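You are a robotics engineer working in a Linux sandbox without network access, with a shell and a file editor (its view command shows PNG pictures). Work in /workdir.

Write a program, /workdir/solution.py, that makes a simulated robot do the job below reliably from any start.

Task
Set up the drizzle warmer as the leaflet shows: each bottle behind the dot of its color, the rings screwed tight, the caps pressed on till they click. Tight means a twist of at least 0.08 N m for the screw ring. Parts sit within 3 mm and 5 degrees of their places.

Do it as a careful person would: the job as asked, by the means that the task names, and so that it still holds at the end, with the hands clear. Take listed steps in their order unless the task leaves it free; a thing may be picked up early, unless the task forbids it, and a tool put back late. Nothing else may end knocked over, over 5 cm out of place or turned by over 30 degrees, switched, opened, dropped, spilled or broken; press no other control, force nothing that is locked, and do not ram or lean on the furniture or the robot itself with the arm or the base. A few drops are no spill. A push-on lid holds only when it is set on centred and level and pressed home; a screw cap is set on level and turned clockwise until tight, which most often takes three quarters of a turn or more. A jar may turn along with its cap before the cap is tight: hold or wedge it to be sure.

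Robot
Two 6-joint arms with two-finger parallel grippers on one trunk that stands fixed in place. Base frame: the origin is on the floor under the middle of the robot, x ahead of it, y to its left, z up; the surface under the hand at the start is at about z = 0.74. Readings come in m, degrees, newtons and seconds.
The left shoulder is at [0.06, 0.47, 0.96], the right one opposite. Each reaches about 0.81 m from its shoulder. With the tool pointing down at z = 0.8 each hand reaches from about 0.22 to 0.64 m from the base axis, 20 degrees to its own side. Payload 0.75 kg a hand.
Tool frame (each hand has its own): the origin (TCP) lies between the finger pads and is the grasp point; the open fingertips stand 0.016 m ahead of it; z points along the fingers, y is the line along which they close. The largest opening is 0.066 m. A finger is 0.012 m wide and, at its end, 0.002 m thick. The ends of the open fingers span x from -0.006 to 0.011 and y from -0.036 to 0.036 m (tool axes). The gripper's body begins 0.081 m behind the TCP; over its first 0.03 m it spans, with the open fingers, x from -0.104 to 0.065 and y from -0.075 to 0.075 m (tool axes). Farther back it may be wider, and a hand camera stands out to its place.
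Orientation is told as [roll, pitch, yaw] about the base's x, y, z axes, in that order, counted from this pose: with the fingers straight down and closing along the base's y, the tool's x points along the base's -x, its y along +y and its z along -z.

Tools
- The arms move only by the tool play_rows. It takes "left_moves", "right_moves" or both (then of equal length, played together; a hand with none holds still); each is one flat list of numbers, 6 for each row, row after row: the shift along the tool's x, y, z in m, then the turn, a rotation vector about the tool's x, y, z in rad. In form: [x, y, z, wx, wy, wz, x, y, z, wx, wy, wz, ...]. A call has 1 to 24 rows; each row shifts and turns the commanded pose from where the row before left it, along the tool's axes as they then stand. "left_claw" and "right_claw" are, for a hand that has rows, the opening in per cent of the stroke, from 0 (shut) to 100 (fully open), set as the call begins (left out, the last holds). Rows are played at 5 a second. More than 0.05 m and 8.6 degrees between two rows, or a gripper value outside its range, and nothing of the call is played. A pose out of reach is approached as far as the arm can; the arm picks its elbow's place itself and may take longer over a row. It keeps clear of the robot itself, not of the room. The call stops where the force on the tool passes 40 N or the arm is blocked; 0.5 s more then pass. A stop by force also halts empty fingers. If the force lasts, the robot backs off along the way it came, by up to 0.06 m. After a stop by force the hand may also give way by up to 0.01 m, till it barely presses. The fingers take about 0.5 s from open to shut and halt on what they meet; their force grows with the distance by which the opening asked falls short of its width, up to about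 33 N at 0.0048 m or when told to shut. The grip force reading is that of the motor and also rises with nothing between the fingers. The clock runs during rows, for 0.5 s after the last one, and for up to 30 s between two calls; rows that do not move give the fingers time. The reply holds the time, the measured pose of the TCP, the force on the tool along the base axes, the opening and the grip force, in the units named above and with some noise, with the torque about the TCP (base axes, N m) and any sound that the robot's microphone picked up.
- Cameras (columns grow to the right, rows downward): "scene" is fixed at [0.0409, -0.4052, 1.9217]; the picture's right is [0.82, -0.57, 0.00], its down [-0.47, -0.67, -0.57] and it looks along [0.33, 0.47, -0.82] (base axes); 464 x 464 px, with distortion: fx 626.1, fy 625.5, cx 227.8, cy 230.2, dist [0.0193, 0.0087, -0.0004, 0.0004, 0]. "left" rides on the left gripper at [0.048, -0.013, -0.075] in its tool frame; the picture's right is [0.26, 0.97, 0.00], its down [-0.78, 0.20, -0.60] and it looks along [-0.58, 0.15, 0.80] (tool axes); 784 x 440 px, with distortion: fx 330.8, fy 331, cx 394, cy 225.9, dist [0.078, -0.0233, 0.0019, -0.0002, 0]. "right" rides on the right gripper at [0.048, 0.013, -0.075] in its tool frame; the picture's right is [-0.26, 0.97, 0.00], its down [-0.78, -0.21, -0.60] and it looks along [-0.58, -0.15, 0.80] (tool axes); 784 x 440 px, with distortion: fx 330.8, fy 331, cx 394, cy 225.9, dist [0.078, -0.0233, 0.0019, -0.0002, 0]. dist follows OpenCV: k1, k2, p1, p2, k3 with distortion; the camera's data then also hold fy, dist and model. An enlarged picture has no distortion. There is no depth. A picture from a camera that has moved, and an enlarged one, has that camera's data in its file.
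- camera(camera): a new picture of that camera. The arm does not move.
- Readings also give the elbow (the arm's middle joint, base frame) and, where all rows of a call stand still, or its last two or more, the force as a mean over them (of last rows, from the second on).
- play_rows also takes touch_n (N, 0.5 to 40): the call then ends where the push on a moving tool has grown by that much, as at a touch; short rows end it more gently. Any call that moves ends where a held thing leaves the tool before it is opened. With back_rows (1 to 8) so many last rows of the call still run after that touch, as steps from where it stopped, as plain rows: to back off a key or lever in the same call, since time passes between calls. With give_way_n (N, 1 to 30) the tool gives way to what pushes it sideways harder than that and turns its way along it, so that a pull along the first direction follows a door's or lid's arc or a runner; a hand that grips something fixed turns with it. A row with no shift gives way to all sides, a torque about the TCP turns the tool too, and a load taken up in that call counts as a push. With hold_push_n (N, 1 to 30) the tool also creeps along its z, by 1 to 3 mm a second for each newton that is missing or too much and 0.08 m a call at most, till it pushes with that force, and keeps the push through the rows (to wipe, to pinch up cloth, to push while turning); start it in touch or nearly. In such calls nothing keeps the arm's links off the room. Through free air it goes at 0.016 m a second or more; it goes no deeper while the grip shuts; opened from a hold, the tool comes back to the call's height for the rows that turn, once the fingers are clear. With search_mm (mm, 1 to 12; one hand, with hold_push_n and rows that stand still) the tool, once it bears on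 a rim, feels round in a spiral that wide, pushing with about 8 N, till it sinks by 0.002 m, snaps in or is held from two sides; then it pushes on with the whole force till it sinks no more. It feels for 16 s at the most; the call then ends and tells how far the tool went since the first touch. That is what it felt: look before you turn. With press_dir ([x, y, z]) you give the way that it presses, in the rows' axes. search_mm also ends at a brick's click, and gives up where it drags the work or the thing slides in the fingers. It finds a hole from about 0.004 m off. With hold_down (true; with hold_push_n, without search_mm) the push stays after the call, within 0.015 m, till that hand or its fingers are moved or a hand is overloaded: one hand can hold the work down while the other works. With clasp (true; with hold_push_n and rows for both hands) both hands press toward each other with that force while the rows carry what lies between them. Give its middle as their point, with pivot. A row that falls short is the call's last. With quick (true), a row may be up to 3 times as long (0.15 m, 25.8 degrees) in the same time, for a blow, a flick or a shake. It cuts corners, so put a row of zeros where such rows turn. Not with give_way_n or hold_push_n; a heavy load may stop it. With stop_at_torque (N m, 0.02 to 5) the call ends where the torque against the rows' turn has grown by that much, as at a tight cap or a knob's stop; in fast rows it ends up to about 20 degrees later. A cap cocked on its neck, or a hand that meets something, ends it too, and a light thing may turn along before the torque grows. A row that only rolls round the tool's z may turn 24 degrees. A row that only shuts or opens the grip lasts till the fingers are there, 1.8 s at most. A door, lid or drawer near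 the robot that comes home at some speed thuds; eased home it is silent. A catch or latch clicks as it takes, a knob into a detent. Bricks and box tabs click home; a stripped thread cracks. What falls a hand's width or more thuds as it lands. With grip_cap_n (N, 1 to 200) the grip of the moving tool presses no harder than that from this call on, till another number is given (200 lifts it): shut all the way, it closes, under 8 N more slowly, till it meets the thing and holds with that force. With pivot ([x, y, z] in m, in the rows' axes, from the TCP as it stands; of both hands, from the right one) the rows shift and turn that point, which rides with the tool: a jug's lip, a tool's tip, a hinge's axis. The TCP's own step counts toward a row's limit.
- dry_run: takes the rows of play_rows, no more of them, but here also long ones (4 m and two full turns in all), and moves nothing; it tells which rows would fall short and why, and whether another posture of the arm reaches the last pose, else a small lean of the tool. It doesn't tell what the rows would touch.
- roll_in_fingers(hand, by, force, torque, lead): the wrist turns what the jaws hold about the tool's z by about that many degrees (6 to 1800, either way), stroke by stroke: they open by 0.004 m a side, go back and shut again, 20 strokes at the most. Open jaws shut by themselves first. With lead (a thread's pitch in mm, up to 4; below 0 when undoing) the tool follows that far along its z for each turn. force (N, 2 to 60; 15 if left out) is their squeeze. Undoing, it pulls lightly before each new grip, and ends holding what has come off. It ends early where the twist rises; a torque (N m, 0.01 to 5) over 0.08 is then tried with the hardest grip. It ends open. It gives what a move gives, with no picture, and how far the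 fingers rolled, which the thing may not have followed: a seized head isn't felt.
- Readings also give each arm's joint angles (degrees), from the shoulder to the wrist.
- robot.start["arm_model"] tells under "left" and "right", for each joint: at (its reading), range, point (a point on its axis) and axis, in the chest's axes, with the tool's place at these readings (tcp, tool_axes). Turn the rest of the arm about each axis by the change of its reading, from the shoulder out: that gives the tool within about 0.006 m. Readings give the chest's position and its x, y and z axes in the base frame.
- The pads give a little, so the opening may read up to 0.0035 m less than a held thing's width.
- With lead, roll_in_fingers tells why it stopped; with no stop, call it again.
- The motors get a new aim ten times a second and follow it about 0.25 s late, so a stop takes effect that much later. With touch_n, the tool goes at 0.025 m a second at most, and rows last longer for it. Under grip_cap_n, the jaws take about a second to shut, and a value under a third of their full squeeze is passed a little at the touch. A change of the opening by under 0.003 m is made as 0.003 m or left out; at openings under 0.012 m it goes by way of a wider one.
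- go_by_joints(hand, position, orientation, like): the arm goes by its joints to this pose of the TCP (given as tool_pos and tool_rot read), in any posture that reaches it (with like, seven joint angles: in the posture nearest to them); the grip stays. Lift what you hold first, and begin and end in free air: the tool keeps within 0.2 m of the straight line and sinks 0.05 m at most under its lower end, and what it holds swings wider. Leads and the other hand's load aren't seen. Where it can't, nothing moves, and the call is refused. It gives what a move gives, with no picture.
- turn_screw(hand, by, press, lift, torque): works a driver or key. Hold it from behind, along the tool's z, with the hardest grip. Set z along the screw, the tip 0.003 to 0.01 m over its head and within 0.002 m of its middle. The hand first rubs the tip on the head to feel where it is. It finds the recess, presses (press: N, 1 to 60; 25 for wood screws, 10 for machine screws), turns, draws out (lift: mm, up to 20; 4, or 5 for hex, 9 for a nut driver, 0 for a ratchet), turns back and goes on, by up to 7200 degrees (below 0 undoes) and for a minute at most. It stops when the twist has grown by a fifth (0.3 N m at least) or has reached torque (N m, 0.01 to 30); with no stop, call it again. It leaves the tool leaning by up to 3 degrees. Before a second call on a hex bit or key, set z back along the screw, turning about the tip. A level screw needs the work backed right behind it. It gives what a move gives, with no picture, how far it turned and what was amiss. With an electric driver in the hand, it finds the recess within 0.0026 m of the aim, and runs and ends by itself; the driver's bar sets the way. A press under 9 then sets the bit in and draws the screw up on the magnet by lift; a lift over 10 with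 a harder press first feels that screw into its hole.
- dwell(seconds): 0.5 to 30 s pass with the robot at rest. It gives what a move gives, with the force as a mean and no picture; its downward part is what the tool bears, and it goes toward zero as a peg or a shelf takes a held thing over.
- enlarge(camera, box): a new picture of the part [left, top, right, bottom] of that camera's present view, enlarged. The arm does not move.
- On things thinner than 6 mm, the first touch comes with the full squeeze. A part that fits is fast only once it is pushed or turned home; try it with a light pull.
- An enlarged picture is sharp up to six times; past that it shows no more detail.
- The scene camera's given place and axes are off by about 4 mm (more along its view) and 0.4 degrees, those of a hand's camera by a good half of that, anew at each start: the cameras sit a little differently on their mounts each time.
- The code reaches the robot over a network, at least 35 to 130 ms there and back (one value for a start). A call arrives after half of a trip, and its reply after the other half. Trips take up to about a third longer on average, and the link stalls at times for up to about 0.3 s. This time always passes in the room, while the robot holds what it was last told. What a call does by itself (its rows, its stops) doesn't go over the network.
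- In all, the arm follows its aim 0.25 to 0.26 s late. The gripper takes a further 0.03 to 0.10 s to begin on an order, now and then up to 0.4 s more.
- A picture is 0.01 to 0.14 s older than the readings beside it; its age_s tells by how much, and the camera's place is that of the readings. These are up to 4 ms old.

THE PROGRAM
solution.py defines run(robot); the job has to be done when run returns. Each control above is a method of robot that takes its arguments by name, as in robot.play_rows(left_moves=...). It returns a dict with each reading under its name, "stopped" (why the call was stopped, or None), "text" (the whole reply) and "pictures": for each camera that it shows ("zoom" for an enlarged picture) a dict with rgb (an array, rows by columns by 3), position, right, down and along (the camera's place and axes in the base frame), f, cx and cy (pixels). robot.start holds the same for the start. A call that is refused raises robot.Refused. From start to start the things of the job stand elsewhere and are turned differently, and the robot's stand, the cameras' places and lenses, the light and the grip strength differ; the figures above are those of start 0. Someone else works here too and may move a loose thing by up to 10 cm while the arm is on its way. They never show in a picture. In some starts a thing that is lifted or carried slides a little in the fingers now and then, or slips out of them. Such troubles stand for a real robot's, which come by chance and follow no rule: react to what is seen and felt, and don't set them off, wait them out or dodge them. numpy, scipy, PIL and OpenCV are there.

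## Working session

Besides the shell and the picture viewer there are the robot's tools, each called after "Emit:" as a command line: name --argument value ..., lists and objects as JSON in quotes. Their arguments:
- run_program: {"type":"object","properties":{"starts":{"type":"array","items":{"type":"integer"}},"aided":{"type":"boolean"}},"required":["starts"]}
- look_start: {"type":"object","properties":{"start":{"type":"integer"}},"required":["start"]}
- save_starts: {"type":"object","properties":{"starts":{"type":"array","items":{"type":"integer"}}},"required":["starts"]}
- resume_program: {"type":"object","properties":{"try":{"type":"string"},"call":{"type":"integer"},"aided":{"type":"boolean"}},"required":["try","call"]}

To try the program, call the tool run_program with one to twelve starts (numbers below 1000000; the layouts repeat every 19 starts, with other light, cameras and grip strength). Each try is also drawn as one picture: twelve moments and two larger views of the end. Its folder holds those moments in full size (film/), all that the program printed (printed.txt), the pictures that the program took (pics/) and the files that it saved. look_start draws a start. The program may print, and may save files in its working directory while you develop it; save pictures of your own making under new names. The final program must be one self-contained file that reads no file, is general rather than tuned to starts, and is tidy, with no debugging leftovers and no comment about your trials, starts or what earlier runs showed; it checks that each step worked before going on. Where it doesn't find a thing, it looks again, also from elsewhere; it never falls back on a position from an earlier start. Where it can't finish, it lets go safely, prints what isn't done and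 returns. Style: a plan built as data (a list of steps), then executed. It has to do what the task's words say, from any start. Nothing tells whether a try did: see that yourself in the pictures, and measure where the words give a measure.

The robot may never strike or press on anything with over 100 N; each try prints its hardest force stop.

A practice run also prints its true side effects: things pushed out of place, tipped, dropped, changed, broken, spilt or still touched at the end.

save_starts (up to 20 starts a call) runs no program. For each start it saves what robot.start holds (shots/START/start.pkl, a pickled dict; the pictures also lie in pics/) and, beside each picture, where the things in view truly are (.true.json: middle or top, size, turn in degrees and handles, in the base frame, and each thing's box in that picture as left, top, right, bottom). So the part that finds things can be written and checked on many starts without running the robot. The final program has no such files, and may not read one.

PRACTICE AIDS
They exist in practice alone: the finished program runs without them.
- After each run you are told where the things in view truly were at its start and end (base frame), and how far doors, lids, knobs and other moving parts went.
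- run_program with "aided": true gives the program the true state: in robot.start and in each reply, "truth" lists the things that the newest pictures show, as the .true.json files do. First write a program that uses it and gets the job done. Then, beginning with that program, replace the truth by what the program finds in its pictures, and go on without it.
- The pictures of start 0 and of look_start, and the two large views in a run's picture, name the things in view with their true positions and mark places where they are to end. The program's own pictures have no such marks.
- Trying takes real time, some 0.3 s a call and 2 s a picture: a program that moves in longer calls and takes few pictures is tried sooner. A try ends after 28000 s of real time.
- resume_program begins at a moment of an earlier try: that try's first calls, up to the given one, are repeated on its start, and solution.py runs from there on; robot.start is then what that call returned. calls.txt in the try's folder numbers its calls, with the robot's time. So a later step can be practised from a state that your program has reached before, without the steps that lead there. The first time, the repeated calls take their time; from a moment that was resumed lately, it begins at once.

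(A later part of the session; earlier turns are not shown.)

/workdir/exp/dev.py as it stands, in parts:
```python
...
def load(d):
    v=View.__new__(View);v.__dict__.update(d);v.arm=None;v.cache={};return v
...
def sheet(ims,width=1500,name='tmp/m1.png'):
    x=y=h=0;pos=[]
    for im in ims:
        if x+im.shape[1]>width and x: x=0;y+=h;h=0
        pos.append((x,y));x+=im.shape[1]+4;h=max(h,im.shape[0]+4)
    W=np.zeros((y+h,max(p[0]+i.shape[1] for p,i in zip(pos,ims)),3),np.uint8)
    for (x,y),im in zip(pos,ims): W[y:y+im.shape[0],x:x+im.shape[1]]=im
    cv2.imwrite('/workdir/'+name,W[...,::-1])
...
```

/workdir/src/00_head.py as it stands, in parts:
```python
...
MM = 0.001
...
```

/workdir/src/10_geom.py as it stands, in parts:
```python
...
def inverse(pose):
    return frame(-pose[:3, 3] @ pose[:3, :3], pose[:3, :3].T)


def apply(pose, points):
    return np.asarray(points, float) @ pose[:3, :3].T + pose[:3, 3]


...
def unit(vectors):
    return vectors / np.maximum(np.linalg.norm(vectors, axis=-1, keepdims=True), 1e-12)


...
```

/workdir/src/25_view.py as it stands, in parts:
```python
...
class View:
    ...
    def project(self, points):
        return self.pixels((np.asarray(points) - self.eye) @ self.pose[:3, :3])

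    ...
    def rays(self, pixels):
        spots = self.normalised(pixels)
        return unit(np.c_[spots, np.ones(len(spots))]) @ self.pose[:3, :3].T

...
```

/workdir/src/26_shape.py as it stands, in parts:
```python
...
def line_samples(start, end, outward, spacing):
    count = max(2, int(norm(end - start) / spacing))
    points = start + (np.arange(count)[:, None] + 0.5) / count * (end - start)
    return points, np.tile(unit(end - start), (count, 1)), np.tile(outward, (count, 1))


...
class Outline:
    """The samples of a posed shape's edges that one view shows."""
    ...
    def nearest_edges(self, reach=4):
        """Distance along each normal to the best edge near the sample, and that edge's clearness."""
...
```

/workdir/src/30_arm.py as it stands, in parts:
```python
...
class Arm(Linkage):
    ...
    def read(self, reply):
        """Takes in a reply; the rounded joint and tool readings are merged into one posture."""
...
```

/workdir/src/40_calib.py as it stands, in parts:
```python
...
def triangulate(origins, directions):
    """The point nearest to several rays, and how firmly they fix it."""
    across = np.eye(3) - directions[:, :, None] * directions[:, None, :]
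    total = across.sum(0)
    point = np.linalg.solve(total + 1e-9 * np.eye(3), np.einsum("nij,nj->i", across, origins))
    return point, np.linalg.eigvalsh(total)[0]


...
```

```bash
cd /workdir && cat src/30_arm.py src/40_calib.py; cat exp/cal0.py exp/dev.py exp/m2.py
```

```text
# ---------------------------------------------------------------------------------------------
# One arm: calibrated pose, motion with friction compensation, gripper and camera
# ---------------------------------------------------------------------------------------------

STROKE = 0.066
ROW_SHIFT, ROW_TURN, MAX_ROWS = 0.048, 8.3 * DEG, 24
CAMERA_PLACE = np.array([0.048, -0.013, -0.075])
# Six joint offsets, four sags per unit of torque, the camera mount's shift and turn.
ERROR_SPREAD = np.r_[[3 * DEG] * 6, np.array([0.02, 0.05, 0.1, 0.1]) * DEG, [3 * MM] * 3, [0.3 * DEG] * 3]
# A joint rests short of its aim by: a bias, a share of its load, and friction without and with load.
LAG_GUESS = np.array([[0, 0, 0.15, 0], [0, -0.05, 0.3, 0.08], [0, 0, 0.25, 0.06],
                      [0, 0, 0.2, 0], [0, 0, 0.15, 0], [0, 0, 0.15, 0]]) * DEG
LAG_SPREAD = np.array([0.3, 0.08, 0.12, 0.04]) * DEG
LAG_NOISE = 0.12 * DEG


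class Arm(Linkage):
    def __init__(self, robot, side):
        start, model = robot.start, robot.start["arm_model"][side]
        super().__init__(np.array(start["chest position"]).round(3) + model["point"][1])
        self.robot, self.side = robot, side
        mirror = 1 if side == "left" else -1
        self.signs = np.array([-mirror, 1, 1, -mirror, 1, -mirror])
        self.errors = np.zeros(len(ERROR_SPREAD))
        self.read(start)
        self.aim = self.pose(self.q)
        self.aim_joints = self.q.copy()
        picture = start["pictures"][side]
        axes = np.array([picture[k] for k in ("right", "down", "along")]).T
        self.mount = frame(CAMERA_PLACE * [1, mirror, 1], turn(rotvec(self.aim[:3, :3].T @ axes)))
        self.picture_size = np.array(picture["rgb"].shape[1::-1])
        self.lens = View(picture, self)
        self.lag_normal = np.tile(np.diag(LAG_SPREAD ** -2.0), (6, 1, 1))
        self.lag_moment = LAG_GUESS * LAG_SPREAD ** -2.0
        self.lag_fit = LAG_GUESS.copy()

    # -- state

    def read(self, reply):
        """Takes in a reply; the rounded joint and tool readings are merged into one posture."""
        self.reply = reply
        q = np.delete(reply[f"{self.side}_joint angles"], 2) * self.signs * DEG
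        axes = Rotation.from_euler("xyz", reply[f"{self.side}_tool_rot"], degrees=True).as_matrix()
        miss = difference(frame(reply[f"{self.side}_tool_pos"], axes @ DOWN), self.pose(q))
        weights = np.array([1 / (0.1 * MM)] * 3 + [1 / (0.1 * DEG)] * 3)
        slope = self.jacobian(q) * weights[:, None]
        self.q = q + np.linalg.solve(slope.T @ slope + np.eye(6) / (0.1 * DEG) ** 2, slope.T @ (miss * weights))
        self.opening = reply[f"{self.side}_width"]

    def joint_errors(self, q, errors):
        return errors[:6] + np.r_[0, errors[6:10], 0] * self.gravity(q)

    def camera_pose(self, q, errors):
        return self.pose(q + self.joint_errors(q, errors)) @ nudged(self.mount, errors[10:])

    def fingertip_misses(self, errors):
        return np.zeros(1)

    @property
    def here(self):
        """The tool's true pose."""
        return self.pose(self.q + self.joint_errors(self.q, self.errors))

    def readings_for(self, pose):
        q = self.joints(pose)
        return q - self.joint_errors(q, self.errors)

    # -- friction

    def lag_terms(self, q, ways):
        load = self.gravity(q)
        return np.c_[np.ones(6), load, ways, ways * abs(load)]

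    def lag(self, q, ways):
        return (self.lag_terms(q, ways) * self.lag_fit).sum(1)

    def learn_lag(self, ways):
        terms, lag = self.lag_terms(self.q, ways), self.aim_joints - self.q
        for j in np.nonzero((ways != 0) & (abs(lag - self.lag(self.q, ways)) < DEG))[0]:
            self.lag_normal[j] += np.outer(terms[j], terms[j]) / LAG_NOISE ** 2
            self.lag_moment[j] += terms[j] * lag[j] / LAG_NOISE ** 2
            self.lag_fit[j] = np.linalg.solve(self.lag_normal[j], self.lag_moment[j])

    # -- motion

    def play(self, aims, **options):
        """Sends the motors through these joint aims, one row each."""
        rows, last = [], self.aim
        for q in aims:
            pose = self.pose(q)
            twist = difference(pose, last)
            parts = int(max(norm(twist[:3]) / ROW_SHIFT, norm(twist[3:]) / ROW_TURN)) + 1
            for _ in range(parts):
                rows.append(np.r_[twist[:3] @ last[:3, :3], twist[3:] @ last[:3, :3]] / parts)
                last = nudged(last, twist / parts)
        self.aim, self.aim_joints = last, np.array(aims[-1])
        for part in np.array_split(np.array(rows).round(7), -(-len(rows) // MAX_ROWS)):
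            self.read(self.robot.play_rows(**{f"{self.side}_moves": part.ravel().tolist()}, **options))
            if self.reply["stopped"]:
                raise Setback(f"the {self.side} arm was stopped: {self.reply['stopped']}")

    def follow(self, path, trim=0.0):
        """Follows a list of joint readings, each joint led by what its friction holds back."""
        aims, ways, anchor = [], np.zeros(6), self.q.copy()
        travel = np.ptp(np.vstack([self.q, path]), axis=0)
        for q in path:
            moved = (abs(q - anchor) > 0.03 * DEG) & (travel > 0.1 * DEG)
            ways = np.where(moved, np.sign(q - anchor), ways)
            anchor = np.where(moved, q, anchor)
            aims.append(q + self.lag(q, ways) + trim)
        self.play(aims)
        return ways

    def line(self, start, end, pace):
        """Joint readings along a straight move that starts and ends gently."""
        twist = difference(end, start)
        rows = int(max(norm(twist[:3]) / pace, norm(twist[3:]) / (5.5 * DEG)) * 1.3) + 3
        return [self.readings_for(nudged(start, twist * s)) for s in eased(rows)]

    def move(self, pose, pace=0.03):
        before = self.q
        ways = self.follow(self.line(self.here, pose, pace))
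        self.learn_lag(np.where(abs(self.q - before) > 2.5 * DEG, ways, 0))

    def grip(self, opening, force=200, rows=1):
        self.play([self.aim_joints] * rows, grip_cap_n=force,
                  **{f"{self.side}_claw": float(np.clip(100 * opening / STROKE, 0, 100))})

    # -- camera

    def look(self, point=None, zoom=1.0):
        """A picture; with a point, an enlarged one around it."""
        if point is None:
            return View(self.robot.camera(camera=self.side)["pictures"][self.side], self)
        half = self.picture_size / zoom / 2
        local = apply(inverse(self.camera_pose(self.q, self.errors)), point)
        middle = np.clip(self.lens.pixels(local), half, self.picture_size - half)
        box = np.r_[middle - half, middle + half].round().astype(int).tolist()
        return View(self.robot.enlarge(camera=self.side, box=box)["pictures"]["zoom"], self)


def eased(rows):
    """Shares of the way at the end of each row, slow over the first two and the last three rows."""
    index = np.arange(rows)
    speed = np.minimum(np.minimum((index + 1) / 2, ((rows - index) / 3) ** 1.5), 1)
    return np.cumsum(speed) / speed.sum()


# ---------------------------------------------------------------------------------------------
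# Self-calibration: joint offsets, sag and camera mounts from features seen in many views
# ---------------------------------------------------------------------------------------------

VIEW_SCATTER = np.array([0.25 * MM] * 3 + [0.07 * DEG] * 3)


def features(view):
    grey = cv2.cvtColor(view.rgb, cv2.COLOR_RGB2GRAY)
    mask = (~view.fingers(margin=3 * MM)).astype(np.uint8)
    finder = cv2.SIFT_create(nfeatures=900, contrastThreshold=0.015, enable_precise_upscale=True)
    points, looks = finder.detectAndCompute(grey, mask)
    if len(points) < 12:
        return np.zeros((0, 2)), np.zeros((0, 128)), np.zeros(0)
    weights = view.focal[0] / np.maximum(1, np.array([p.size for p in points]) / 4)
    return (view.normalised([p.pt for p in points]),
            np.sqrt(looks / looks.sum(1, keepdims=True)), weights)


def matches(first, second):
    """Index pairs of features that look alike and fit one relative camera pose."""
    if not len(first[0]) or not len(second[0]):
        return []
    gaps = np.sqrt(np.maximum(2 - 2 * first[1] @ second[1].T, 0))
    best, two = gaps.argmin(1), np.partition(gaps, 1, axis=1)
    a = np.nonzero((two[:, 0] < 0.8 * two[:, 1]) & (gaps.argmin(0)[best] == np.arange(len(best))))[0]
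    if len(a) < 12:
        return []
    _, kept = cv2.findEssentialMat(first[0][a], second[0][best[a]], np.eye(3), cv2.RANSAC, 0.99, 0.003)
    if kept is None or kept.sum() < 12:
        return []
    return [(i, best[i]) for i in a[kept[:, 0] > 0]]


def triangulate(origins, directions):
    """The point nearest to several rays, and how firmly they fix it."""
    across = np.eye(3) - directions[:, :, None] * directions[:, None, :]
    total = across.sum(0)
    point = np.linalg.solve(total + 1e-9 * np.eye(3), np.einsum("nij,nj->i", across, origins))
    return point, np.linalg.eigvalsh(total)[0]


def feature_tracks(views):
    """Scene points, and their sightings as rows (view, point, x, y, weight)."""
    found = [features(view) for view in views]
    starts = np.cumsum([0] + [len(f[0]) for f in found])
    links = np.array([(starts[i] + a, starts[j] + b)
                      for i, j in itertools.combinations(range(len(views)), 2)
                      for a, b in matches(found[i], found[j])]).reshape(-1, 2)
    graph = sparse.coo_matrix((np.ones(len(links)), links.T), shape=(starts[-1],) * 2)
    labels = sparse.csgraph.connected_components(graph, directed=False)[1]
    owner = np.repeat(np.arange(len(views)), np.diff(starts))
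    spots, weights = np.vstack([f[0] for f in found]), np.concatenate([f[2] for f in found])
    poses = np.array([view.pose for view in views])
    points, sightings = [], []
    for label in np.nonzero(np.bincount(labels) >= 3)[0]:
        members = np.nonzero(labels == label)[0]
        seen = poses[owner[members]]
        rays = unit(np.einsum("nij,nj->ni", seen[:, :3, :3], np.c_[spots[members], np.ones(len(members))]))
        point, firmness = triangulate(seen[:, :3, 3], rays)
        ahead = ((point - seen[:, :3, 3]) * rays).sum(1).min()
        if len(set(owner[members])) == len(members) and firmness > 0.02 and ahead > 0.08:
            sightings += [(owner[m], len(points), *spots[m], weights[m]) for m in members]
            points.append(point)
    return np.array(points).reshape(-1, 3), np.array(sightings).reshape(-1, 5)


def numeric_jacobian(function, values, step=1e-6):
    here = function(values)
    return np.array([(function(values + step * e) - here) / step for e in np.eye(len(values))]).T


def adjust_bundle(arms, views, points, sightings):
    """Fits the arms' errors and the scene points together; returns each sighting's miss in pixels."""
    size, count = len(ERROR_SPREAD), len(views)
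    first_view = size * len(arms)
    which, point = sightings[:, 0].astype(int), sightings[:, 1].astype(int)
    rows = np.arange(2 * len(which)).reshape(-1, 2, 1)
    scatter = np.zeros((count, 6))
    stiffness = np.r_[np.tile(ERROR_SPREAD, len(arms)), np.tile(VIEW_SCATTER, count)] ** -2.0

    def block(values, index, width):
        columns = index[:, None, None] * values.shape[2] + np.arange(values.shape[2])
        r, c = np.broadcast_arrays(rows, columns)
        return sparse.csr_matrix((values.ravel(), (r.ravel(), c.ravel())), shape=(rows.size, width))

    for step in range(25):
        spread = np.zeros((6 * count, first_view + 6 * count))
        spread[:, first_view:] = np.eye(6 * count)
        for i, view in enumerate(views):
            arm, at = view.arm, size * arms.index(view.arm)
            model = arm.camera_pose(view.joints, arm.errors)
            view.pose = nudged(model, scatter[i])
            spread[6 * i:6 * i + 6, at:at + size] = numeric_jacobian(
                lambda errors: difference(arm.camera_pose(view.joints, errors), model), arm.errors)
        poses = np.array([view.pose for view in views])[which]
        offset = points[point] - poses[:, :3, 3]
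        local = np.einsum("nij,ni->nj", poses[:, :3, :3], offset)
        depth = np.maximum(local[:, 2:], 0.03)
        miss = (local[:, :2] / depth - sightings[:, 2:4]) * sightings[:, 4:]
        scale = max(0.4, 20 * 0.75 ** step)
        weight = 1 / np.sqrt(1 + (miss ** 2).sum(1) / scale ** 2) / scale
        slope = np.concatenate([np.eye(2) / depth[:, None], (-local[:, :2] / depth ** 2)[..., None]], 2)
        slope = slope @ poses[:, :3, :3].transpose(0, 2, 1) * (sightings[:, 4] * weight)[:, None, None]
        by_view = block(np.concatenate([-slope, np.cross(slope, offset[:, None])], 2), which, 6 * count)
        by_point = block(slope, point, 3 * len(points))
        residual = (miss * weight[:, None]).ravel()
        normal = np.tile(100 * np.eye(3), (len(points), 1, 1))
        np.add.at(normal, point, slope.transpose(0, 2, 1) @ slope)
        solve_points = sparse.block_diag(list(np.linalg.inv(normal)), format="csr")
        coupling = by_view.T @ by_point
        reduced = (by_view.T @ by_view - coupling @ solve_points @ coupling.T).toarray()
        gradient = by_view.T @ residual - coupling @ (solve_points @ (by_point.T @ residual))
        state = np.r_[np.concatenate([arm.errors for arm in arms]), scatter.ravel()]
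        matrix = spread.T @ reduced @ spread + np.diag(stiffness)
        vector = spread.T @ gradient + stiffness * state
        for i, arm in enumerate(arms):
            own = slice(size * i, size * (i + 1))
            tip_slope = numeric_jacobian(arm.fingertip_misses, arm.errors)
            matrix[own, own] += tip_slope.T @ tip_slope
            vector[own] += tip_slope.T @ arm.fingertip_misses(arm.errors)
        change = -np.linalg.solve(matrix, vector)
        points -= (solve_points @ (by_point.T @ residual + coupling.T @ (spread @ change))).reshape(-1, 3)
        scatter += change[first_view:].reshape(-1, 6)
        for i, arm in enumerate(arms):
            arm.errors = arm.errors + change[size * i:size * (i + 1)]
    return np.linalg.norm(miss, axis=1)


import pickle
np.set_printoptions(precision=2,suppress=True,linewidth=200)
CAL0={'left': [-0.016947, 0.001771, 0.006468, 0.047045, -0.011484, 0.008726, 2.9e-05, -0.000453, -0.000741, -0.000349, -0.001737, 0.001878, -0.002088, -0.00151, 0.003887, -8.2e-05], 'right': [-0.00805, 0.003135, -0.003084, 0.022069, -0.000404, 0.029517, 3e-06, 0.000764, 0.001891, -0.000901, -0.000227, -0.001024, -0.00172, 0.00079, 0.004623, 0.000303]}
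def setup(robot):
    A=[Arm(robot,s) for s in ('left','right')]
    for a in A: a.errors=np.array(CAL0[a.side])
    return A
def radial(a,p,tilt=0,spin=0):
    return hand_pose(p,heading(np.array(p)-a.shoulder)+spin*DEG,tilt*DEG)
def dump(v):
    return {k:x for k,x in v.__dict__.items() if k not in('arm','cache')}|{'side':v.arm.side if v.arm else None}
import sys,pickle,glob
exec(''.join(open(f).read() for f in sorted(glob.glob('/workdir/src/[0-9]*.py'))))
np.set_printoptions(precision=2,suppress=True,linewidth=200,floatmode='fixed',sign=' ')
def load(d):
    v=View.__new__(View);v.__dict__.update(d);v.arm=None;v.cache={};return v
def rect(v,o,u,w,ur,wr,s,grid=10):
    a=np.arange(ur[0],ur[1],1/s);b=np.arange(wr[1],wr[0],-1/s)
    P=np.array(o)+a[None,:,None]*MM*np.array(u)+b[:,None,None]*MM*np.array(w)
    uv=v.project(P).astype(np.float32);im=cv2.remap(v.rgb,uv[...,0],uv[...,1],cv2.INTER_CUBIC)
    g=im.copy()
    for x in range(int(np.ceil(ur[0]/grid))*grid,ur[1],grid):
        i=int(round((x-ur[0])*s));g[:,i]=(0,255,255)
    for y in range(int(np.ceil(wr[0]/grid))*grid+grid,wr[1],grid):
        i=int(round((wr[1]-y)*s));g[i]=(0,255,255)
    im=cv2.addWeighted(im,.7,g,.3,0)
    for x in range(int(np.ceil(ur[0]/grid))*grid,ur[1],grid*(2 if grid*s<35 else 1)): cv2.putText(im,str(x),(int((x-ur[0])*s)+1,12),0,.36,(255,255,0),1)
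    for y in range(int(np.ceil(wr[0]/grid))*grid,wr[1],grid): cv2.putText(im,str(y),(1,int((wr[1]-y)*s)-2),0,.36,(255,255,0),1)
    return im
def sheet(ims,width=1500,name='tmp/m1.png'):
    x=y=h=0;pos=[]
    for im in ims:
        if x+im.shape[1]>width and x: x=0;y+=h;h=0
        pos.append((x,y));x+=im.shape[1]+4;h=max(h,im.shape[0]+4)
    W=np.zeros((y+h,max(p[0]+i.shape[1] for p,i in zip(pos,ims)),3),np.uint8)
    for (x,y),im in zip(pos,ims): W[y:y+im.shape[0],x:x+im.shape[1]]=im
    cv2.imwrite('/workdir/'+name,W[...,::-1])
def draw(fit,crop=True,scale=1,label=''):
    out=[]
    for o in fit.outlines:
        im=cv2.resize(o.view.rgb,None,fx=scale,fy=scale,interpolation=cv2.INTER_CUBIC) if scale!=1 else o.view.rgb.copy()
        gap,clear=o.nearest_edges(3);near=np.hypot(.7,.1*MM*o.view.scale(fit.pose[:3,3]))
        for s,g,c in zip((o.spots+.5)*scale-.5,gap,clear):
            cv2.circle(im,tuple((s*8).round().astype(int).tolist()),9,(0,255,0) if abs(g)<1.5*near and c>.4 else (255,0,0),-1,cv2.LINE_AA,3)
        if crop:
            a=np.maximum(o.spots.min(0)*scale-20,0).astype(int);b=(o.spots.max(0)*scale+20).astype(int);im=im[a[1]:b[1],a[0]:b[0]].copy()
        cv2.putText(im,'%s %.2f'%(label,fit.support),(2,12),0,.45,(255,255,0),1);out.append(im)
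    return out
exec(open('/workdir/exp/dev.py').read())
import time
L=pickle.load(open('runs/008_start0/log.pkl','rb'));V={k:load(d) for k,d in L.items() if isinstance(d,dict)}
ims=[]
def t(name,shape,pose,keys,fr):
    t0=time.time();f=Fit(shape,pose,[V[k] for k in keys],fr);print(name,f.pose[:3,3]/MM,yaw_of(f.pose)/DEG,f.support,f.share,np.sqrt(np.diag(f.covariance))[:3]/MM,time.time()-t0,[V[k].faint for k in keys]);ims.extend(draw(f,label=name));return f
F=freedoms((3,3,1.5),(0,0,2))
t('warmer',WARMER,flat(.545,.28,.74,-90*DEG),['warm1','warm2','warm3','finger0'],F);ims[-4:]=ims[-3:-2]
t('liner',LINER,flat(.406,.298,.74,91*DEG),['liner1','liner2','finger0'],F);ims[-3:]=ims[-3:-2]
t('cover',COVER,flat(.308,.291,.74,-91*DEG),['cover1','cover2'],F);ims.pop()
t('bottle',BOTTLE,flat(.397,.503,.74,-53*DEG),['bottle1','bottle2'],F)
F=freedoms((3,3,1.5))
t('noz',NOZZLE,flat(.366,-.089,.74),['noz2','noz3'],F)
t('ring',RING,flat(.393,.077,.74),['ring1'],F)
t('cap',CAP,flat(.414,-.004,.74),['cap1'],F)
v=V['finger66'];f=Fit(FINGERTIPS,v.tool,[v],freedoms((3,3,3),(.3,.3,.3),v.tool[:3,:3]));print(f.support,(inverse(v.tool)@f.pose)[:3,3]/MM);ims+=draw(f)
v=V['finger20'];im=v.rgb.copy();im[v.fingers(.8*MM)]//=2;im[v.fingers(.8*MM),2]+=60;ims.append(im[::2,::2])
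sheet(ims,1600)
```

```bash
cd /workdir && cat exp/x_geo.py && cat shots/0/pics/*left*.true.json | head -c 3500; ls shots/0 shots/0/pics; ls runs/008_start0 runs/008_start0/pics | head -60
```

```text
def run(robot):
    L,R=setup(robot);log={}
    def aimcam(a,target,dist,elev,yaw,off=12):
        # camera looks at target from dist/elevation, target placed ahead of the fingertips
        T=hand_pose([0,0,0],yaw*DEG,(90-elev-36+off)*DEG);c=apply(T,a.mount[:3,3])
        d=turn(Z*yaw*DEG)@np.array([np.cos(elev*DEG),0,-np.sin(elev*DEG)])
        return shifted(T,np.array(target)-d*dist-c)
    def shot(name,a,target,dist,elev,yaw,zoom):
        T=aimcam(a,target,dist,elev,yaw)
        if a.margin(T)<-3*DEG: print('skip',name,a.joints(T)/DEG);return
        up=max(.95,T[2,3]);a.move(shifted(a.here,Z*max(0,up-a.here[2,3])));a.move(shifted(T,Z*(up-T[2,3])));a.move(T)
        print(name,T[:3,3],difference(a.here,T)[:3]/MM)
        log[name]=dump(a.look(np.array(target),zoom))
    R.move(radial(R,[.3,-.3,1.05]))
    L.move(radial(L,[.4,.4,1.0]))
    for o in (66,50,33,20,8,0):
        L.grip(o*MM,rows=4);log[f'finger{o}']=dump(L.look());print(L.opening,L.reply['left_grasp_force'])
    L.grip(.066,rows=4)
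    shot('warm1',L,[.533,.28,.79],.33,80,0,1.5)
    shot('warm2',L,[.533,.17,.79],.17,70,-20,2)
    shot('warm3',L,[.533,.38,.79],.17,70,-10,2)
    shot('liner1',L,[.406,.39,.78],.15,70,-10,2.5)
    shot('liner2',L,[.406,.2,.78],.15,50,-40,2.5)
    shot('cover1',L,[.308,.37,.75],.15,75,-10,2.5)
    shot('cover2',L,[.308,.21,.75],.15,45,-50,2.5)
    shot('bottle1',L,[.397,.503,.83],.16,35,10,2.5)
    shot('bottle2',L,[.397,.503,.84],.15,65,10,4)
    shot('bottle3',L,[.336,.449,.84],.15,65,0,4)
    shot('thermo1',L,[.43,.65,.75],.22,70,30,3)
    shot('block',L,[.52,.49,.77],.2,75,10,3)
    shot('noz1',L,[.311,.139,.755],.14,60,-60,4)
    shot('ring1',L,[.393,.077,.747],.14,65,-50,4)
    shot('ring2',L,[.393,.077,.747],.14,30,-50,4)
    L.move(shifted(L.here,Z*.2));L.move(radial(L,[.4,.3,1.0]))
    shot('noz2',R,[.366,-.089,.755],.14,25,70,4)
    shot('noz3',R,[.366,-.089,.755],.14,60,70,4)
    shot('cap1',R,[.414,-.004,.749],.14,25,70,6)
    shot('cap2',R,[.5,-.09,.749],.14,55,50,3)
    R.move(shifted(R.here,Z*.15))
    log['therm_scene']=dump(View(robot.enlarge(camera='scene',box=[90,115,167,192])['pictures']['zoom']))
    for k,spin in enumerate((0,90)):
        T=hand_pose([.38,.18,.93],(-60+spin)*DEG,0);L.move(T)
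        shot(f'grip{k}',R,[.38,.18,1.0],.36,0,120-20,1.5) if k==0 else log.__setitem__('grip1',dump(R.look(np.array([.38,.18,1.0]),1.5)))
        log[f'gripT{k}']=L.here
    print(L.lag_fit/DEG,R.lag_fit/DEG)
    pickle.dump(log,open('log.pkl','wb'))
{"time_s": 0.0, "things": [{"name": "drizzle warmer", "centre": [0.533, 0.28, 0.765], "size": [0.304, 0.115, 0.05], "yaw": -90.0, "tilt": 0, "foot_top_z": [0.74, 0.79], "box": [138, 36, 510, 225]}, {"name": "warmer liner", "centre": [0.406, 0.298, 0.763], "size": [0.23, 0.05, 0.046], "yaw": 91.0, "tilt": 0, "foot_top_z": [0.74, 0.786], "box": [237, -2, 545, 63]}, {"name": "warmer cover", "centre": [0.308, 0.291, 0.746], "size": [0.238, 0.058, 0.013], "yaw": -91.0, "tilt": 0, "foot_top_z": [0.74, 0.753]}, {"name": "pink candy bottle", "centre": [0.397, 0.503, 0.795], "size": [0.036, 0.036, 0.11], "yaw": -53.0, "tilt": 0, "foot_top_z": [0.74, 0.85], "box": [587, 6, 717, 87]}, {"name": "piping nozzle", "centre": [0.581, -0.103, 0.756], "size": [0.024, 0.024, 0.033], "yaw": -163.0, "tilt": 0, "foot_top_z": [0.74, 0.773]}, {"name": "white candy bottle", "centre": [0.336, 0.449, 0.795], "size": [0.036, 0.036, 0.11], "yaw": 175.0, "tilt": 0, "foot_top_z": [0.74, 0.85]}, {"name": "piping nozzle", "centre": [0.366, -0.089, 0.756], "size": [0.024, 0.024, 0.033], "yaw": -1.0, "tilt": 0, "foot_top_z": [0.74, 0.773]}, {"name": "chocolate bottle", "centre": [0.438, 0.562, 0.795], "size": [0.036, 0.036, 0.11], "yaw": -93.0, "tilt": 0, "foot_top_z": [0.74, 0.85], "box": [611, 78, 739, 152]}, {"name": "piping nozzle", "centre": [0.634, 0.34, 0.756], "size": [0.024, 0.024, 0.033], "yaw": 118.0, "tilt": 0, "foot_top_z": [0.74, 0.773], "box": [369, 211, 389, 235]}, {"name": "blue candy bottle", "centre": [0.306, 0.578, 0.795], "size": [0.036, 0.036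, 0.11], "yaw": -100.0, "tilt": 0, "foot_top_z": [0.74, 0.85]}, {"name": "piping nozzle", "centre": [0.311, 0.139, 0.756], "size": [0.024, 0.024, 0.033], "yaw": 145.0, "tilt": 0, "foot_top_z": [0.74, 0.773]}, {"name": "candy thermometer", "centre": [0.43, 0.65, 0.749], "size": [0.029, 0.029, 0.08], "yaw": 52.0, "tilt": 80, "foot_top_z": [0.724, 0.773], "box": [723, 76, 766, 108]}, {"name": "screw ring", "centre": [0.393, 0.077, 0.747], "size": [0.033, 0.033, 0.014], "yaw": -114.0, "tilt": 0, "foot_top_z": [0.74, 0.754]}, {"name": "tip cap", "centre": [0.414, -0.004, 0.749], "size": [0.014, 0.014, 0.019], "yaw": -55.0, "tilt": 0, "foot_top_z": [0.74, 0.759]}, {"name": "screw ring", "centre": [0.389, 0.142, 0.747], "size": [0.033, 0.033, 0.014], "yaw": -68.0, "tilt": 0, "foot_top_z": [0.74, 0.754]}, {"name": "tip cap", "centre": [0.295, -0.022, 0.749], "size": [0.014, 0.014, 0.019], "yaw": -92.0, "tilt": 0, "foot_top_z": [0.74, 0.759]}]}shots/0:
pics
start.pkl

shots/0/pics:
000_left.json
000_left.png
000_left.true.json
000_right.json
000_right.png
000_right.true.json
000_scene.json
000_scene.png
000_scene.true.json
runs/008_start0:
calls.txt
film
film.png
log.pkl
pics
printed.txt
solution.py

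runs/008_start0/pics:
000_left.json
000_left.png
000_right.json
000_right.png
000_scene.json
000_scene.png
005_left.json
005_left.png
007_left.json
007_left.png
009_left.json
009_left.png
012_left.json
012_left.png
014_left.json
014_left.png
016_left.json
016_left.png
022_zoom.json
022_zoom.png
028_zoom.json
028_zoom.png
033_zoom.json
033_zoom.png
038_zoom.json
038_zoom.png
043_zoom.json
043_zoom.png
048_zoom.json
048_zoom.png
053_zoom.json
053_zoom.png
058_zoom.json
058_zoom.png
063_zoom.json
063_zoom.png
068_zoom.json
068_zoom.png
073_zoom.json
073_zoom.png
078_zoom.json
078_zoom.png
083_zoom.json
083_zoom.png
088_zoom.json
088_zoom.png
096_zoom.json
096_zoom.png
101_zoom.json
101_zoom.png
```

View /workdir/start0/pics/000_left.png

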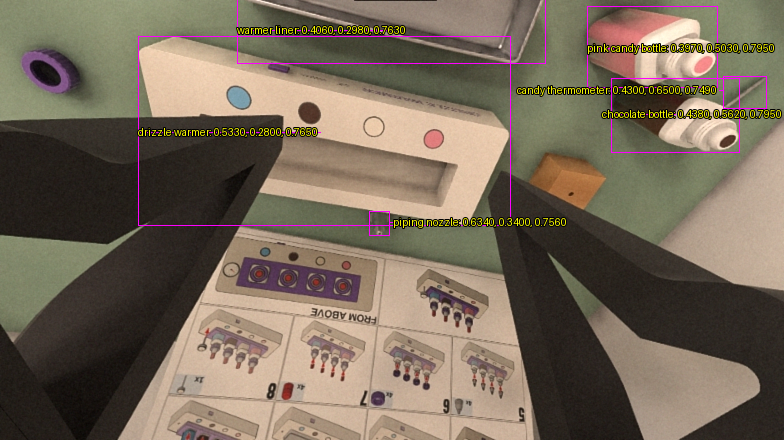

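View /workdir/start0/pics/000_scene.png

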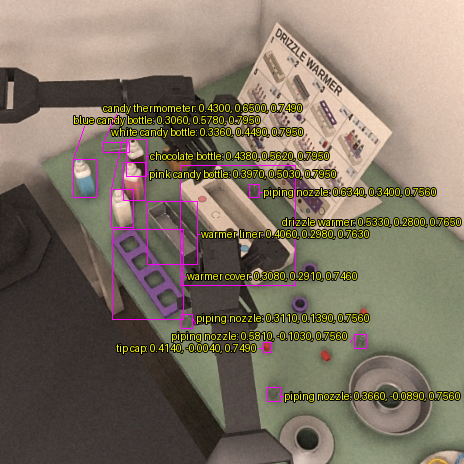

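```bash
cd /workdir && cat exp/sheet.py && python exp/m2.py
```

```text
import sys,pickle,cv2,numpy as np
L=pickle.load(open(sys.argv[1],'rb'));cols=int(sys.argv[2]);ims=[]
for k in sys.argv[3:]:
    im=np.zeros((440,784,3),np.uint8);r=L[k]['rgb'][:440,:784];im[:r.shape[0],:r.shape[1]]=r;cv2.putText(im,k,(5,20),0,.7,(255,255,0),2);ims.append(im)
while len(ims)%cols: ims.append(ims[0]*0)
cv2.imwrite('tmp/m1.png',np.vstack([np.hstack(ims[i:i+cols]) for i in range(0,len(ims),cols)])[...,::-1])
warmer [ 546.36  280.85  738.42] -90.06516581469793 0.8133998713762461 0.7806788511749347 [ 0.10  0.07  0.17] 0.5326581001281738 [0.01840541403926909, 0.015892001187428832, 0.01622572805918753, 0.01946238809451461]
liner [ 405.27  299.46  739.36] 91.05762250842204 0.4156394747723896 0.94 [ 0.16  0.12  0.27] 0.1494121551513672 [0.017941358352079988, 0.019593872914090753, 0.01946238809451461]
cover [ 307.17  292.64  738.65] -90.8515521889286 0.8058745403947991 0.362453531598513 [ 0.06  0.05  0.10] 0.1924736499786377 [0.017540462400764227, 0.018284525342285633]
bottle [ 398.36  504.13  737.79] -55.09030798836119 0.4785061877600699 0.7287671232876712 [ 0.12  0.05  0.16] 0.19341015815734863 [0.020182561215013266, 0.017852903429418802]
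noz [365.09 -88.70 742.17] 0.0 0.7792880292310871 1.0 [ 0.04  0.08  0.08] 0.17635536193847656 [0.01054551850957796, 0.01057601885823533]
ring [ 391.32   78.78  741.20] 0.0 0.715330038176258 1.0 [ 0.05  0.07  0.20] 0.08240222930908203 [0.017558770572766662]
cap [413.00  -0.46 739.70] 0.0 0.5390186828902765 1.0 [ 0.12  0.30  0.15] 0.0670475959777832 [0.010710689324885607]
0.31560735825211816 [ 2.11  1.72 -6.30]
```

View /workdir/tmp/m1.png

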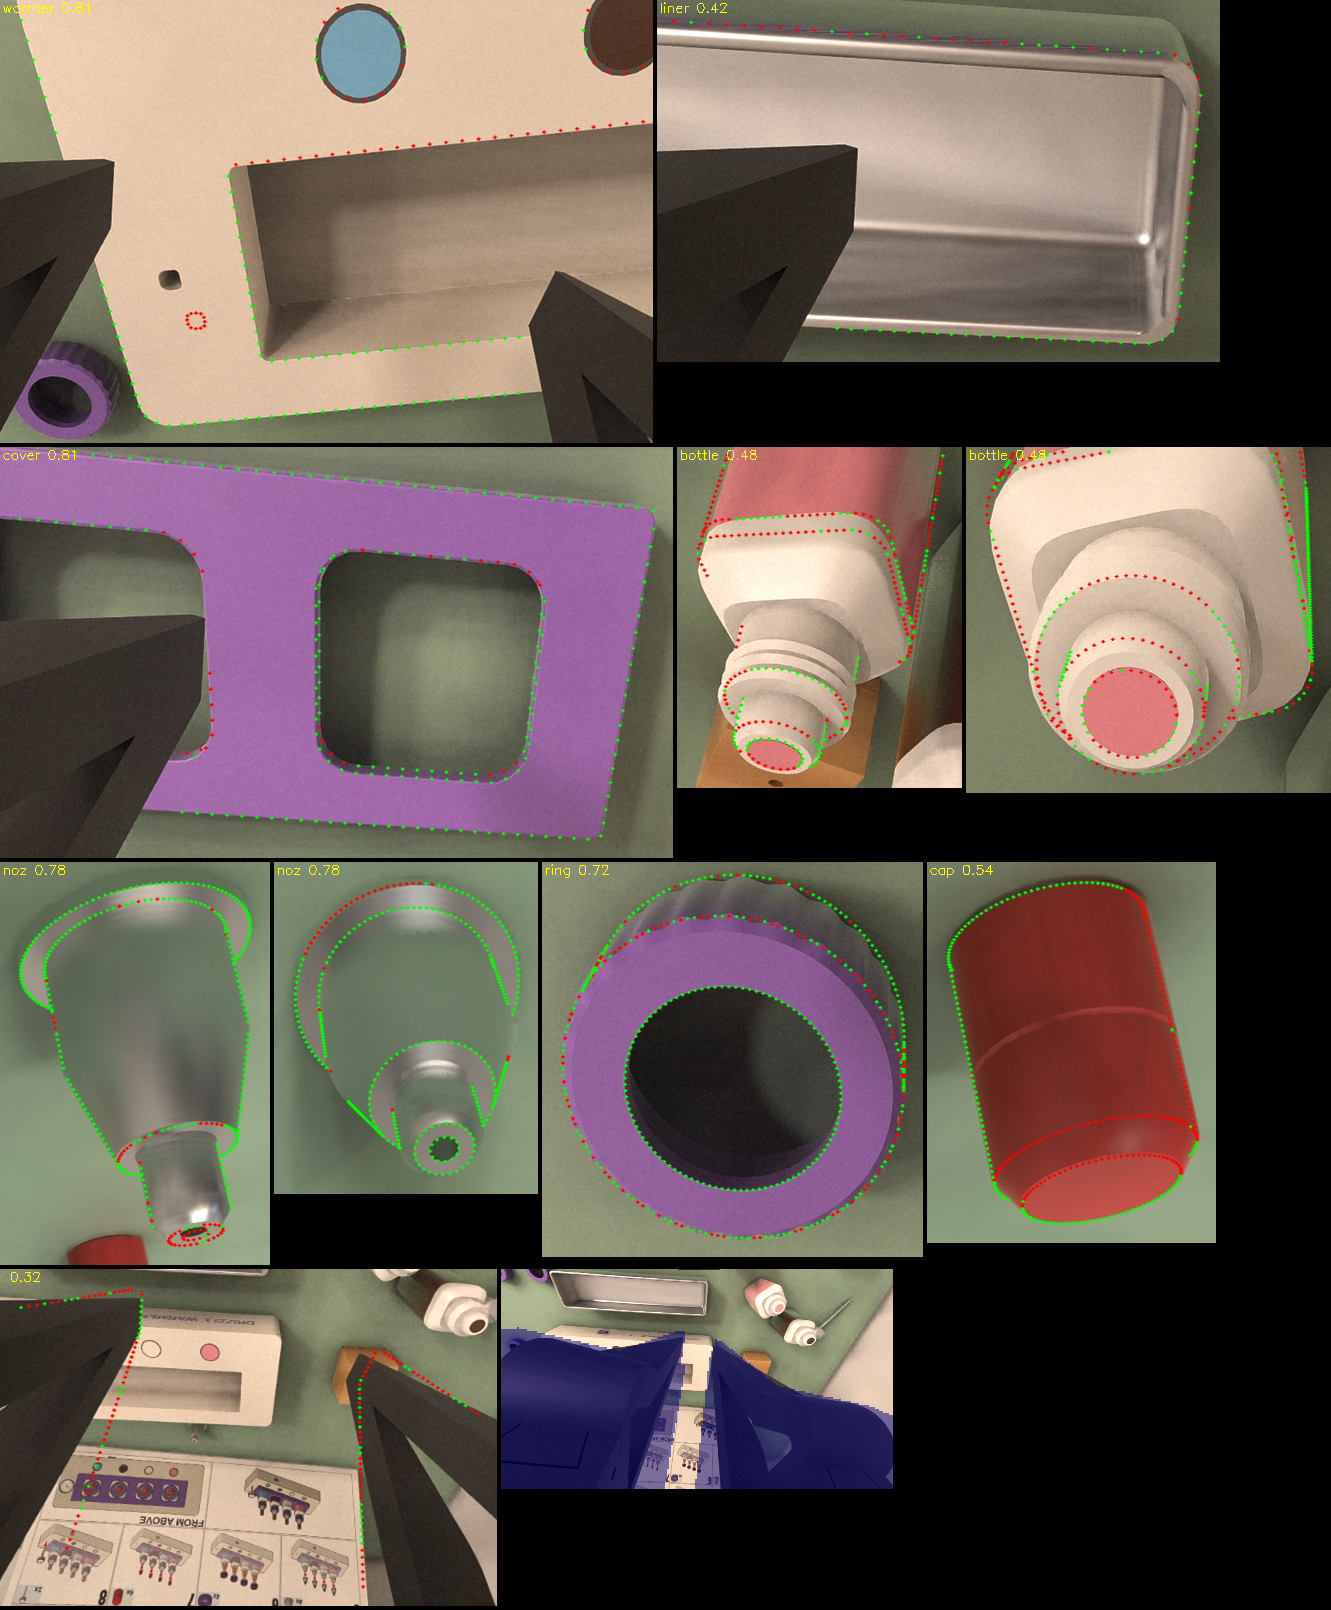

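```bash
cd /workdir && cat > exp/f1.py <<'E'
exec(open('/workdir/exp/dev.py').read())
L=pickle.load(open('runs/008_start0/log.pkl','rb'));V={k:load(d) for k,d in L.items() if isinstance(d,dict)}
ims=[]
for k in ('finger66','finger33'):
    im=(255*(V[k].rgb/255.)**.5).astype(np.uint8);im=cv2.resize(im,None,fx=2,fy=2,interpolation=cv2.INTER_CUBIC);ims.append(im);print(V[k].opening)
sheet(ims,1600)
E
python exp/f1.py
```

```text
0.0659
0.0331
```

View /workdir/tmp/m1.png

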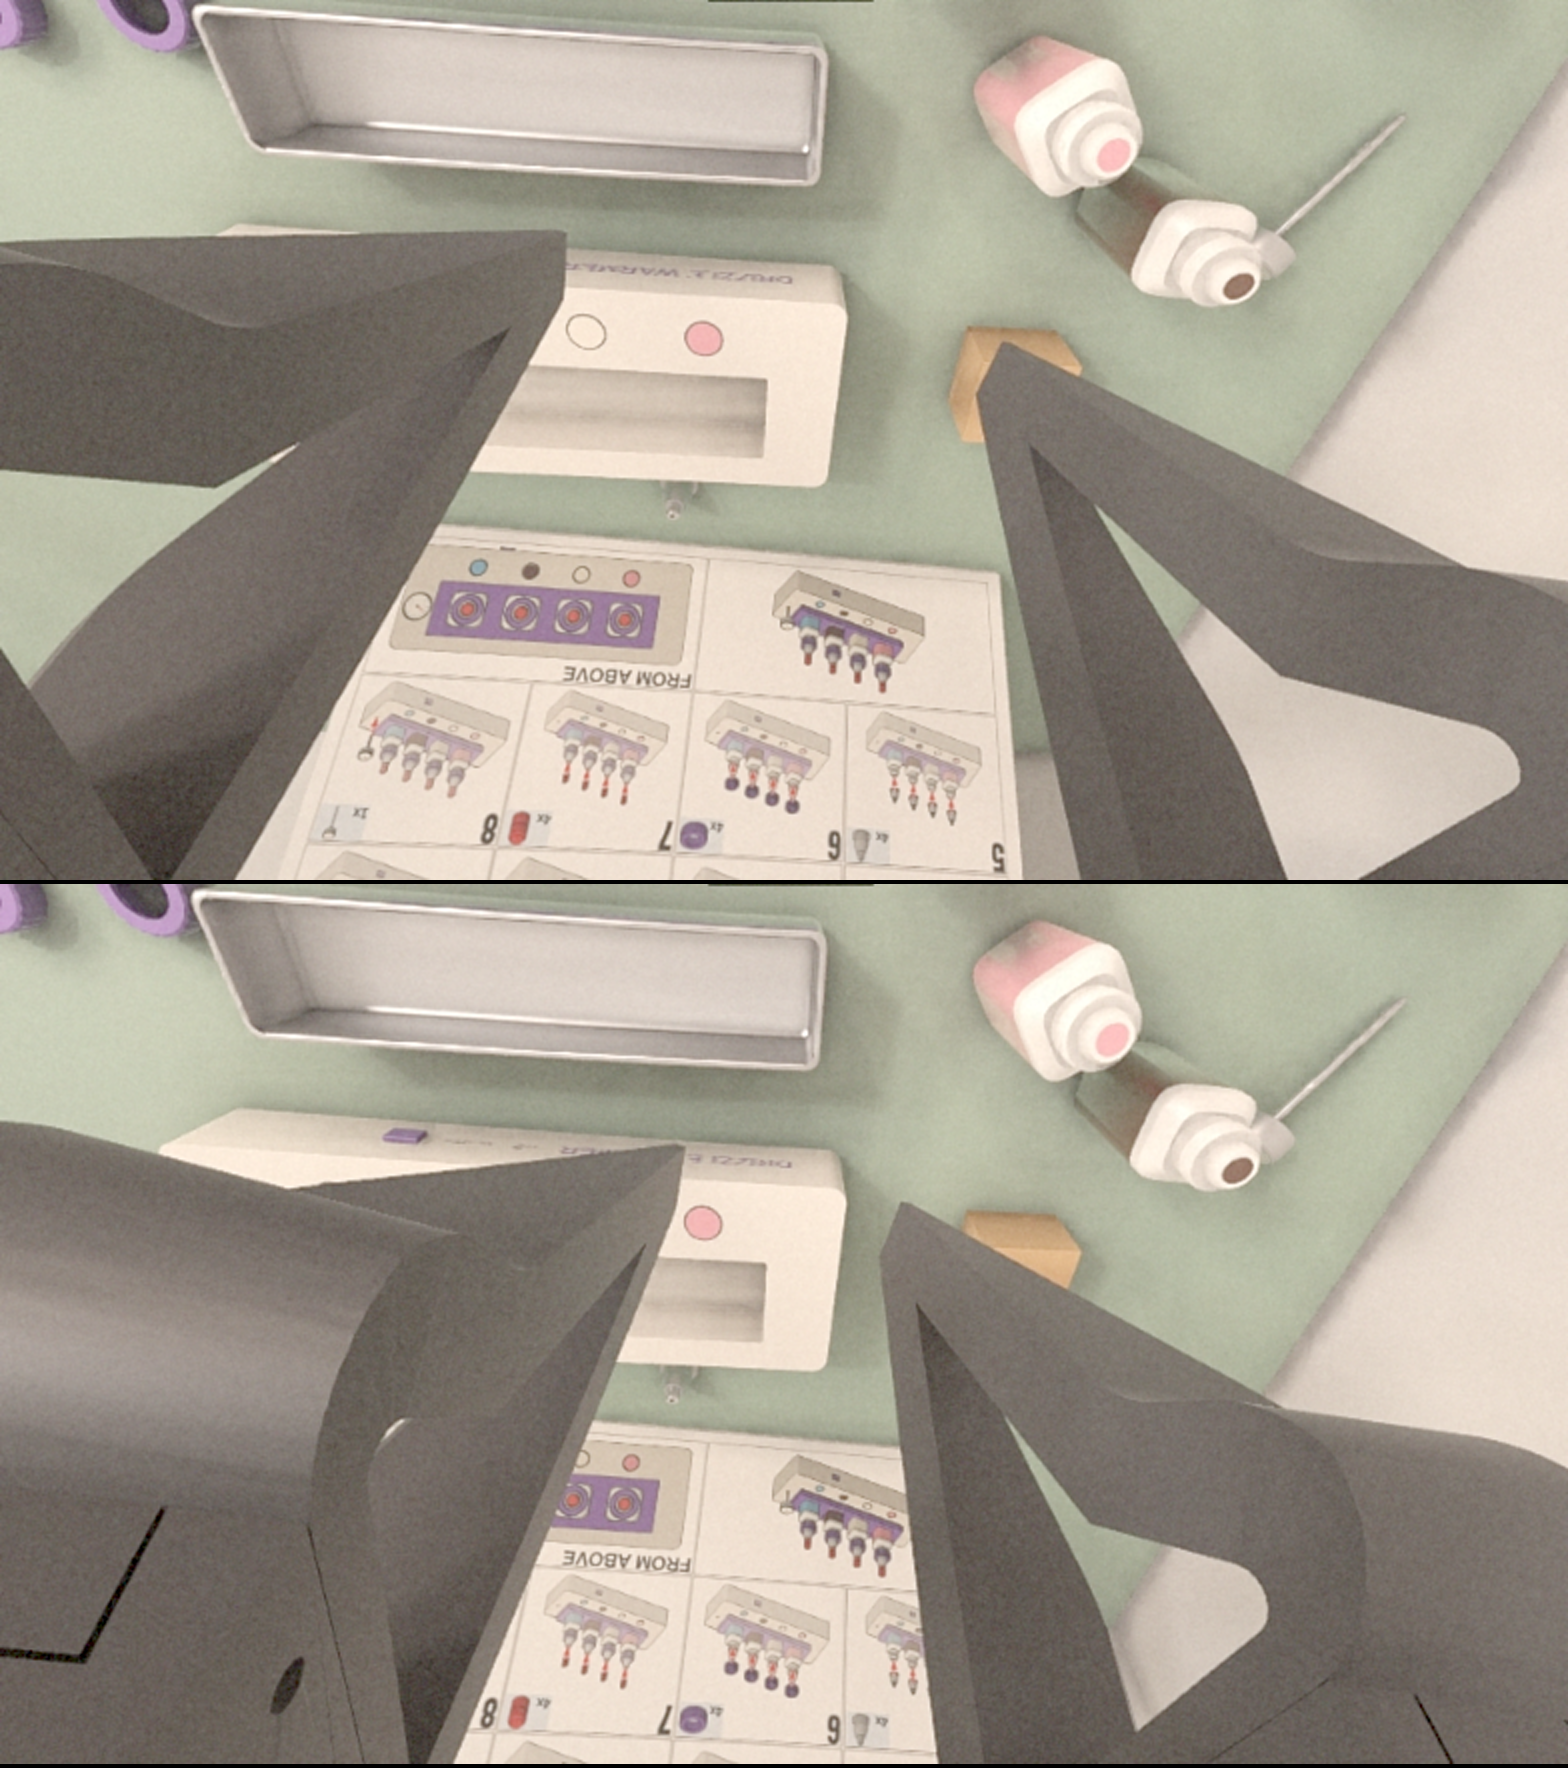

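```bash
cd /workdir && cat > exp/f2.py <<'E'
exec(open('/workdir/exp/dev.py').read())
from scipy.optimize import least_squares
L=pickle.load(open('runs/008_start0/log.pkl','rb'));V={k:load(d) for k,d in L.items() if isinstance(d,dict)}
obs={('finger66',-1):[(566,233),(563,297),(240,878),(0,243)],('finger66',1):[(1004,343),(978,398),(1084,878),(1460,567)],
('finger33',-1):[(685,263),(676,325),(456,878),(290,305)],('finger33',1):[(904,319),(881,372),(940,878),(1280,524)]}
R={}
for (k,s),p in obs.items():
    v=V[k];Ti=inverse(v.tool);e=apply(Ti,v.eye)*[1,s,1]-Y*v.opening/2;r=v.rays((np.array(p)+.5)/2-.5)@Ti[:3,:3].T*[1,s,1];R[k,s]=(e,r)
E_=np.array([e for e,r in R.values()]);r=np.array([r for e,r in R.values()])
A=triangulate(E_,r[:,0])[0];B=triangulate(E_,r[:,1])[0];print('A',A/MM,'B',B/MM)
for P,i,j in((B,1,2),(A,0,3)):
    n=unit(np.cross(r[:,i],r[:,j]));d=np.linalg.svd(n)[2][-1];print(d/abs(d[2])*np.sign(-d[2]),np.linalg.svd(n)[1])
# refine lines on edges
def lines(p):
    a,b=p[0:3],p[3:6];a2=p[6:9]
    return [(a,b,Z),(b,b+np.r_[p[9:11],-1]*40,-X),(a2,a2+np.r_[p[11:13],-1]*28,X)]
def fitres(v,p,shift,keep=None):
    out=[]
    for s in(1,-1):
        for a,b,o in lines(p):
            P,t,oo=line_samples(*((np.array([a,b])*MM+Y*v.opening/2)*[1,s,1]+shift),o,1e9);n=14
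            a_,b_=((np.array([a,b])*MM+Y*v.opening/2)*[1,s,1]+shift);P=a_+np.linspace(.15,.85,n)[:,None]*(b_-a_)
            W=apply(v.tool,P);sp=v.project(W);al=unit(v.project(W+1e-4*v.tool[:3,:3]@unit(b_-a_))-sp);nn=np.c_[-al[:,1],al[:,0]]
            sg=np.sign(((v.project(W+1e-4*v.tool[:3,:3]@o)-sp)*nn).sum(1));out.append(np.c_[sp,nn*sg[:,None]])
    return np.vstack(out)
n=unit(np.cross(r[:,1],r[:,2]));d=np.linalg.svd(n)[2][-1];d1=d/-d[2]
n=unit(np.cross(r[:,0],r[:,3]));d=np.linalg.svd(n)[2][-1];d2=d/-d[2]
p=np.r_[A/MM,B/MM,A/MM,d1[:2],d2[:2]];p0=p.copy()
vs=[V['finger%d'%o] for o in(66,50,33,20)]
for it in range(3):
    T=[]
    for v in vs:
        o=Outline.__new__(Outline);q=fitres(v,p,0);o.view=v;o.spots=q[:,:2];o.normals=q[:,2:];o.cues=np.full(len(q),DARK_IN)
        g,c=o.nearest_edges(3);T.append((q[:,:2]+g[:,None]*q[:,2:],c))
    def f(p):
        return np.concatenate([((fitres(v,p,0)[:,:2]-t)*fitres(v,p,0)[:,2:]).sum(1)*(c>.7) for v,(t,c) in zip(vs,T)]+[(p-p0)*.1])
    s=least_squares(f,p,loss='soft_l1',f_scale=.3);p=s.x;print(p,np.std(s.fun),np.median(abs(s.fun)))
for l in lines(p):print(l)
E
python exp/f2.py
```

```text
A [ 9.50 -0.44 13.41] B [ 0.46 -0.78 12.38]
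[-0.34  0.09 -1.00] [ 1.97  0.32  0.01]
[ 0.20  0.45 -1.00] [ 2.00  0.12  0.00]
[ 9.51 -0.42 14.58 -0.36 -0.55 14.25  9.32  1.45 14.04 -0.35  0.10  0.21  0.41] 0.5791251155626537 0.2653739724697465
[ 9.43 -0.41 14.62 -0.34 -0.57 14.21  9.24  1.71 14.07 -0.36  0.10  0.21  0.40] 0.5843135106783164 0.2860404422221802
[ 9.44 -0.41 14.61 -0.35 -0.57 14.21  9.24  1.69 14.08 -0.36  0.10  0.21  0.40] 0.5862500658782126 0.28676158228126297
(array([ 9.44, -0.41, 14.61]), array([-0.35, -0.57, 14.21]), array([ 0.00,  0.00,  1.00]))
(array([-0.35, -0.57, 14.21]), array([-14.71,   3.52, -25.79]), array([-1.00, -0.00, -0.00]))
(array([  9.24,   1.69,  14.08]), array([ 15.21,  12.90, -13.92]), array([ 1.00,  0.00,  0.00]))
```

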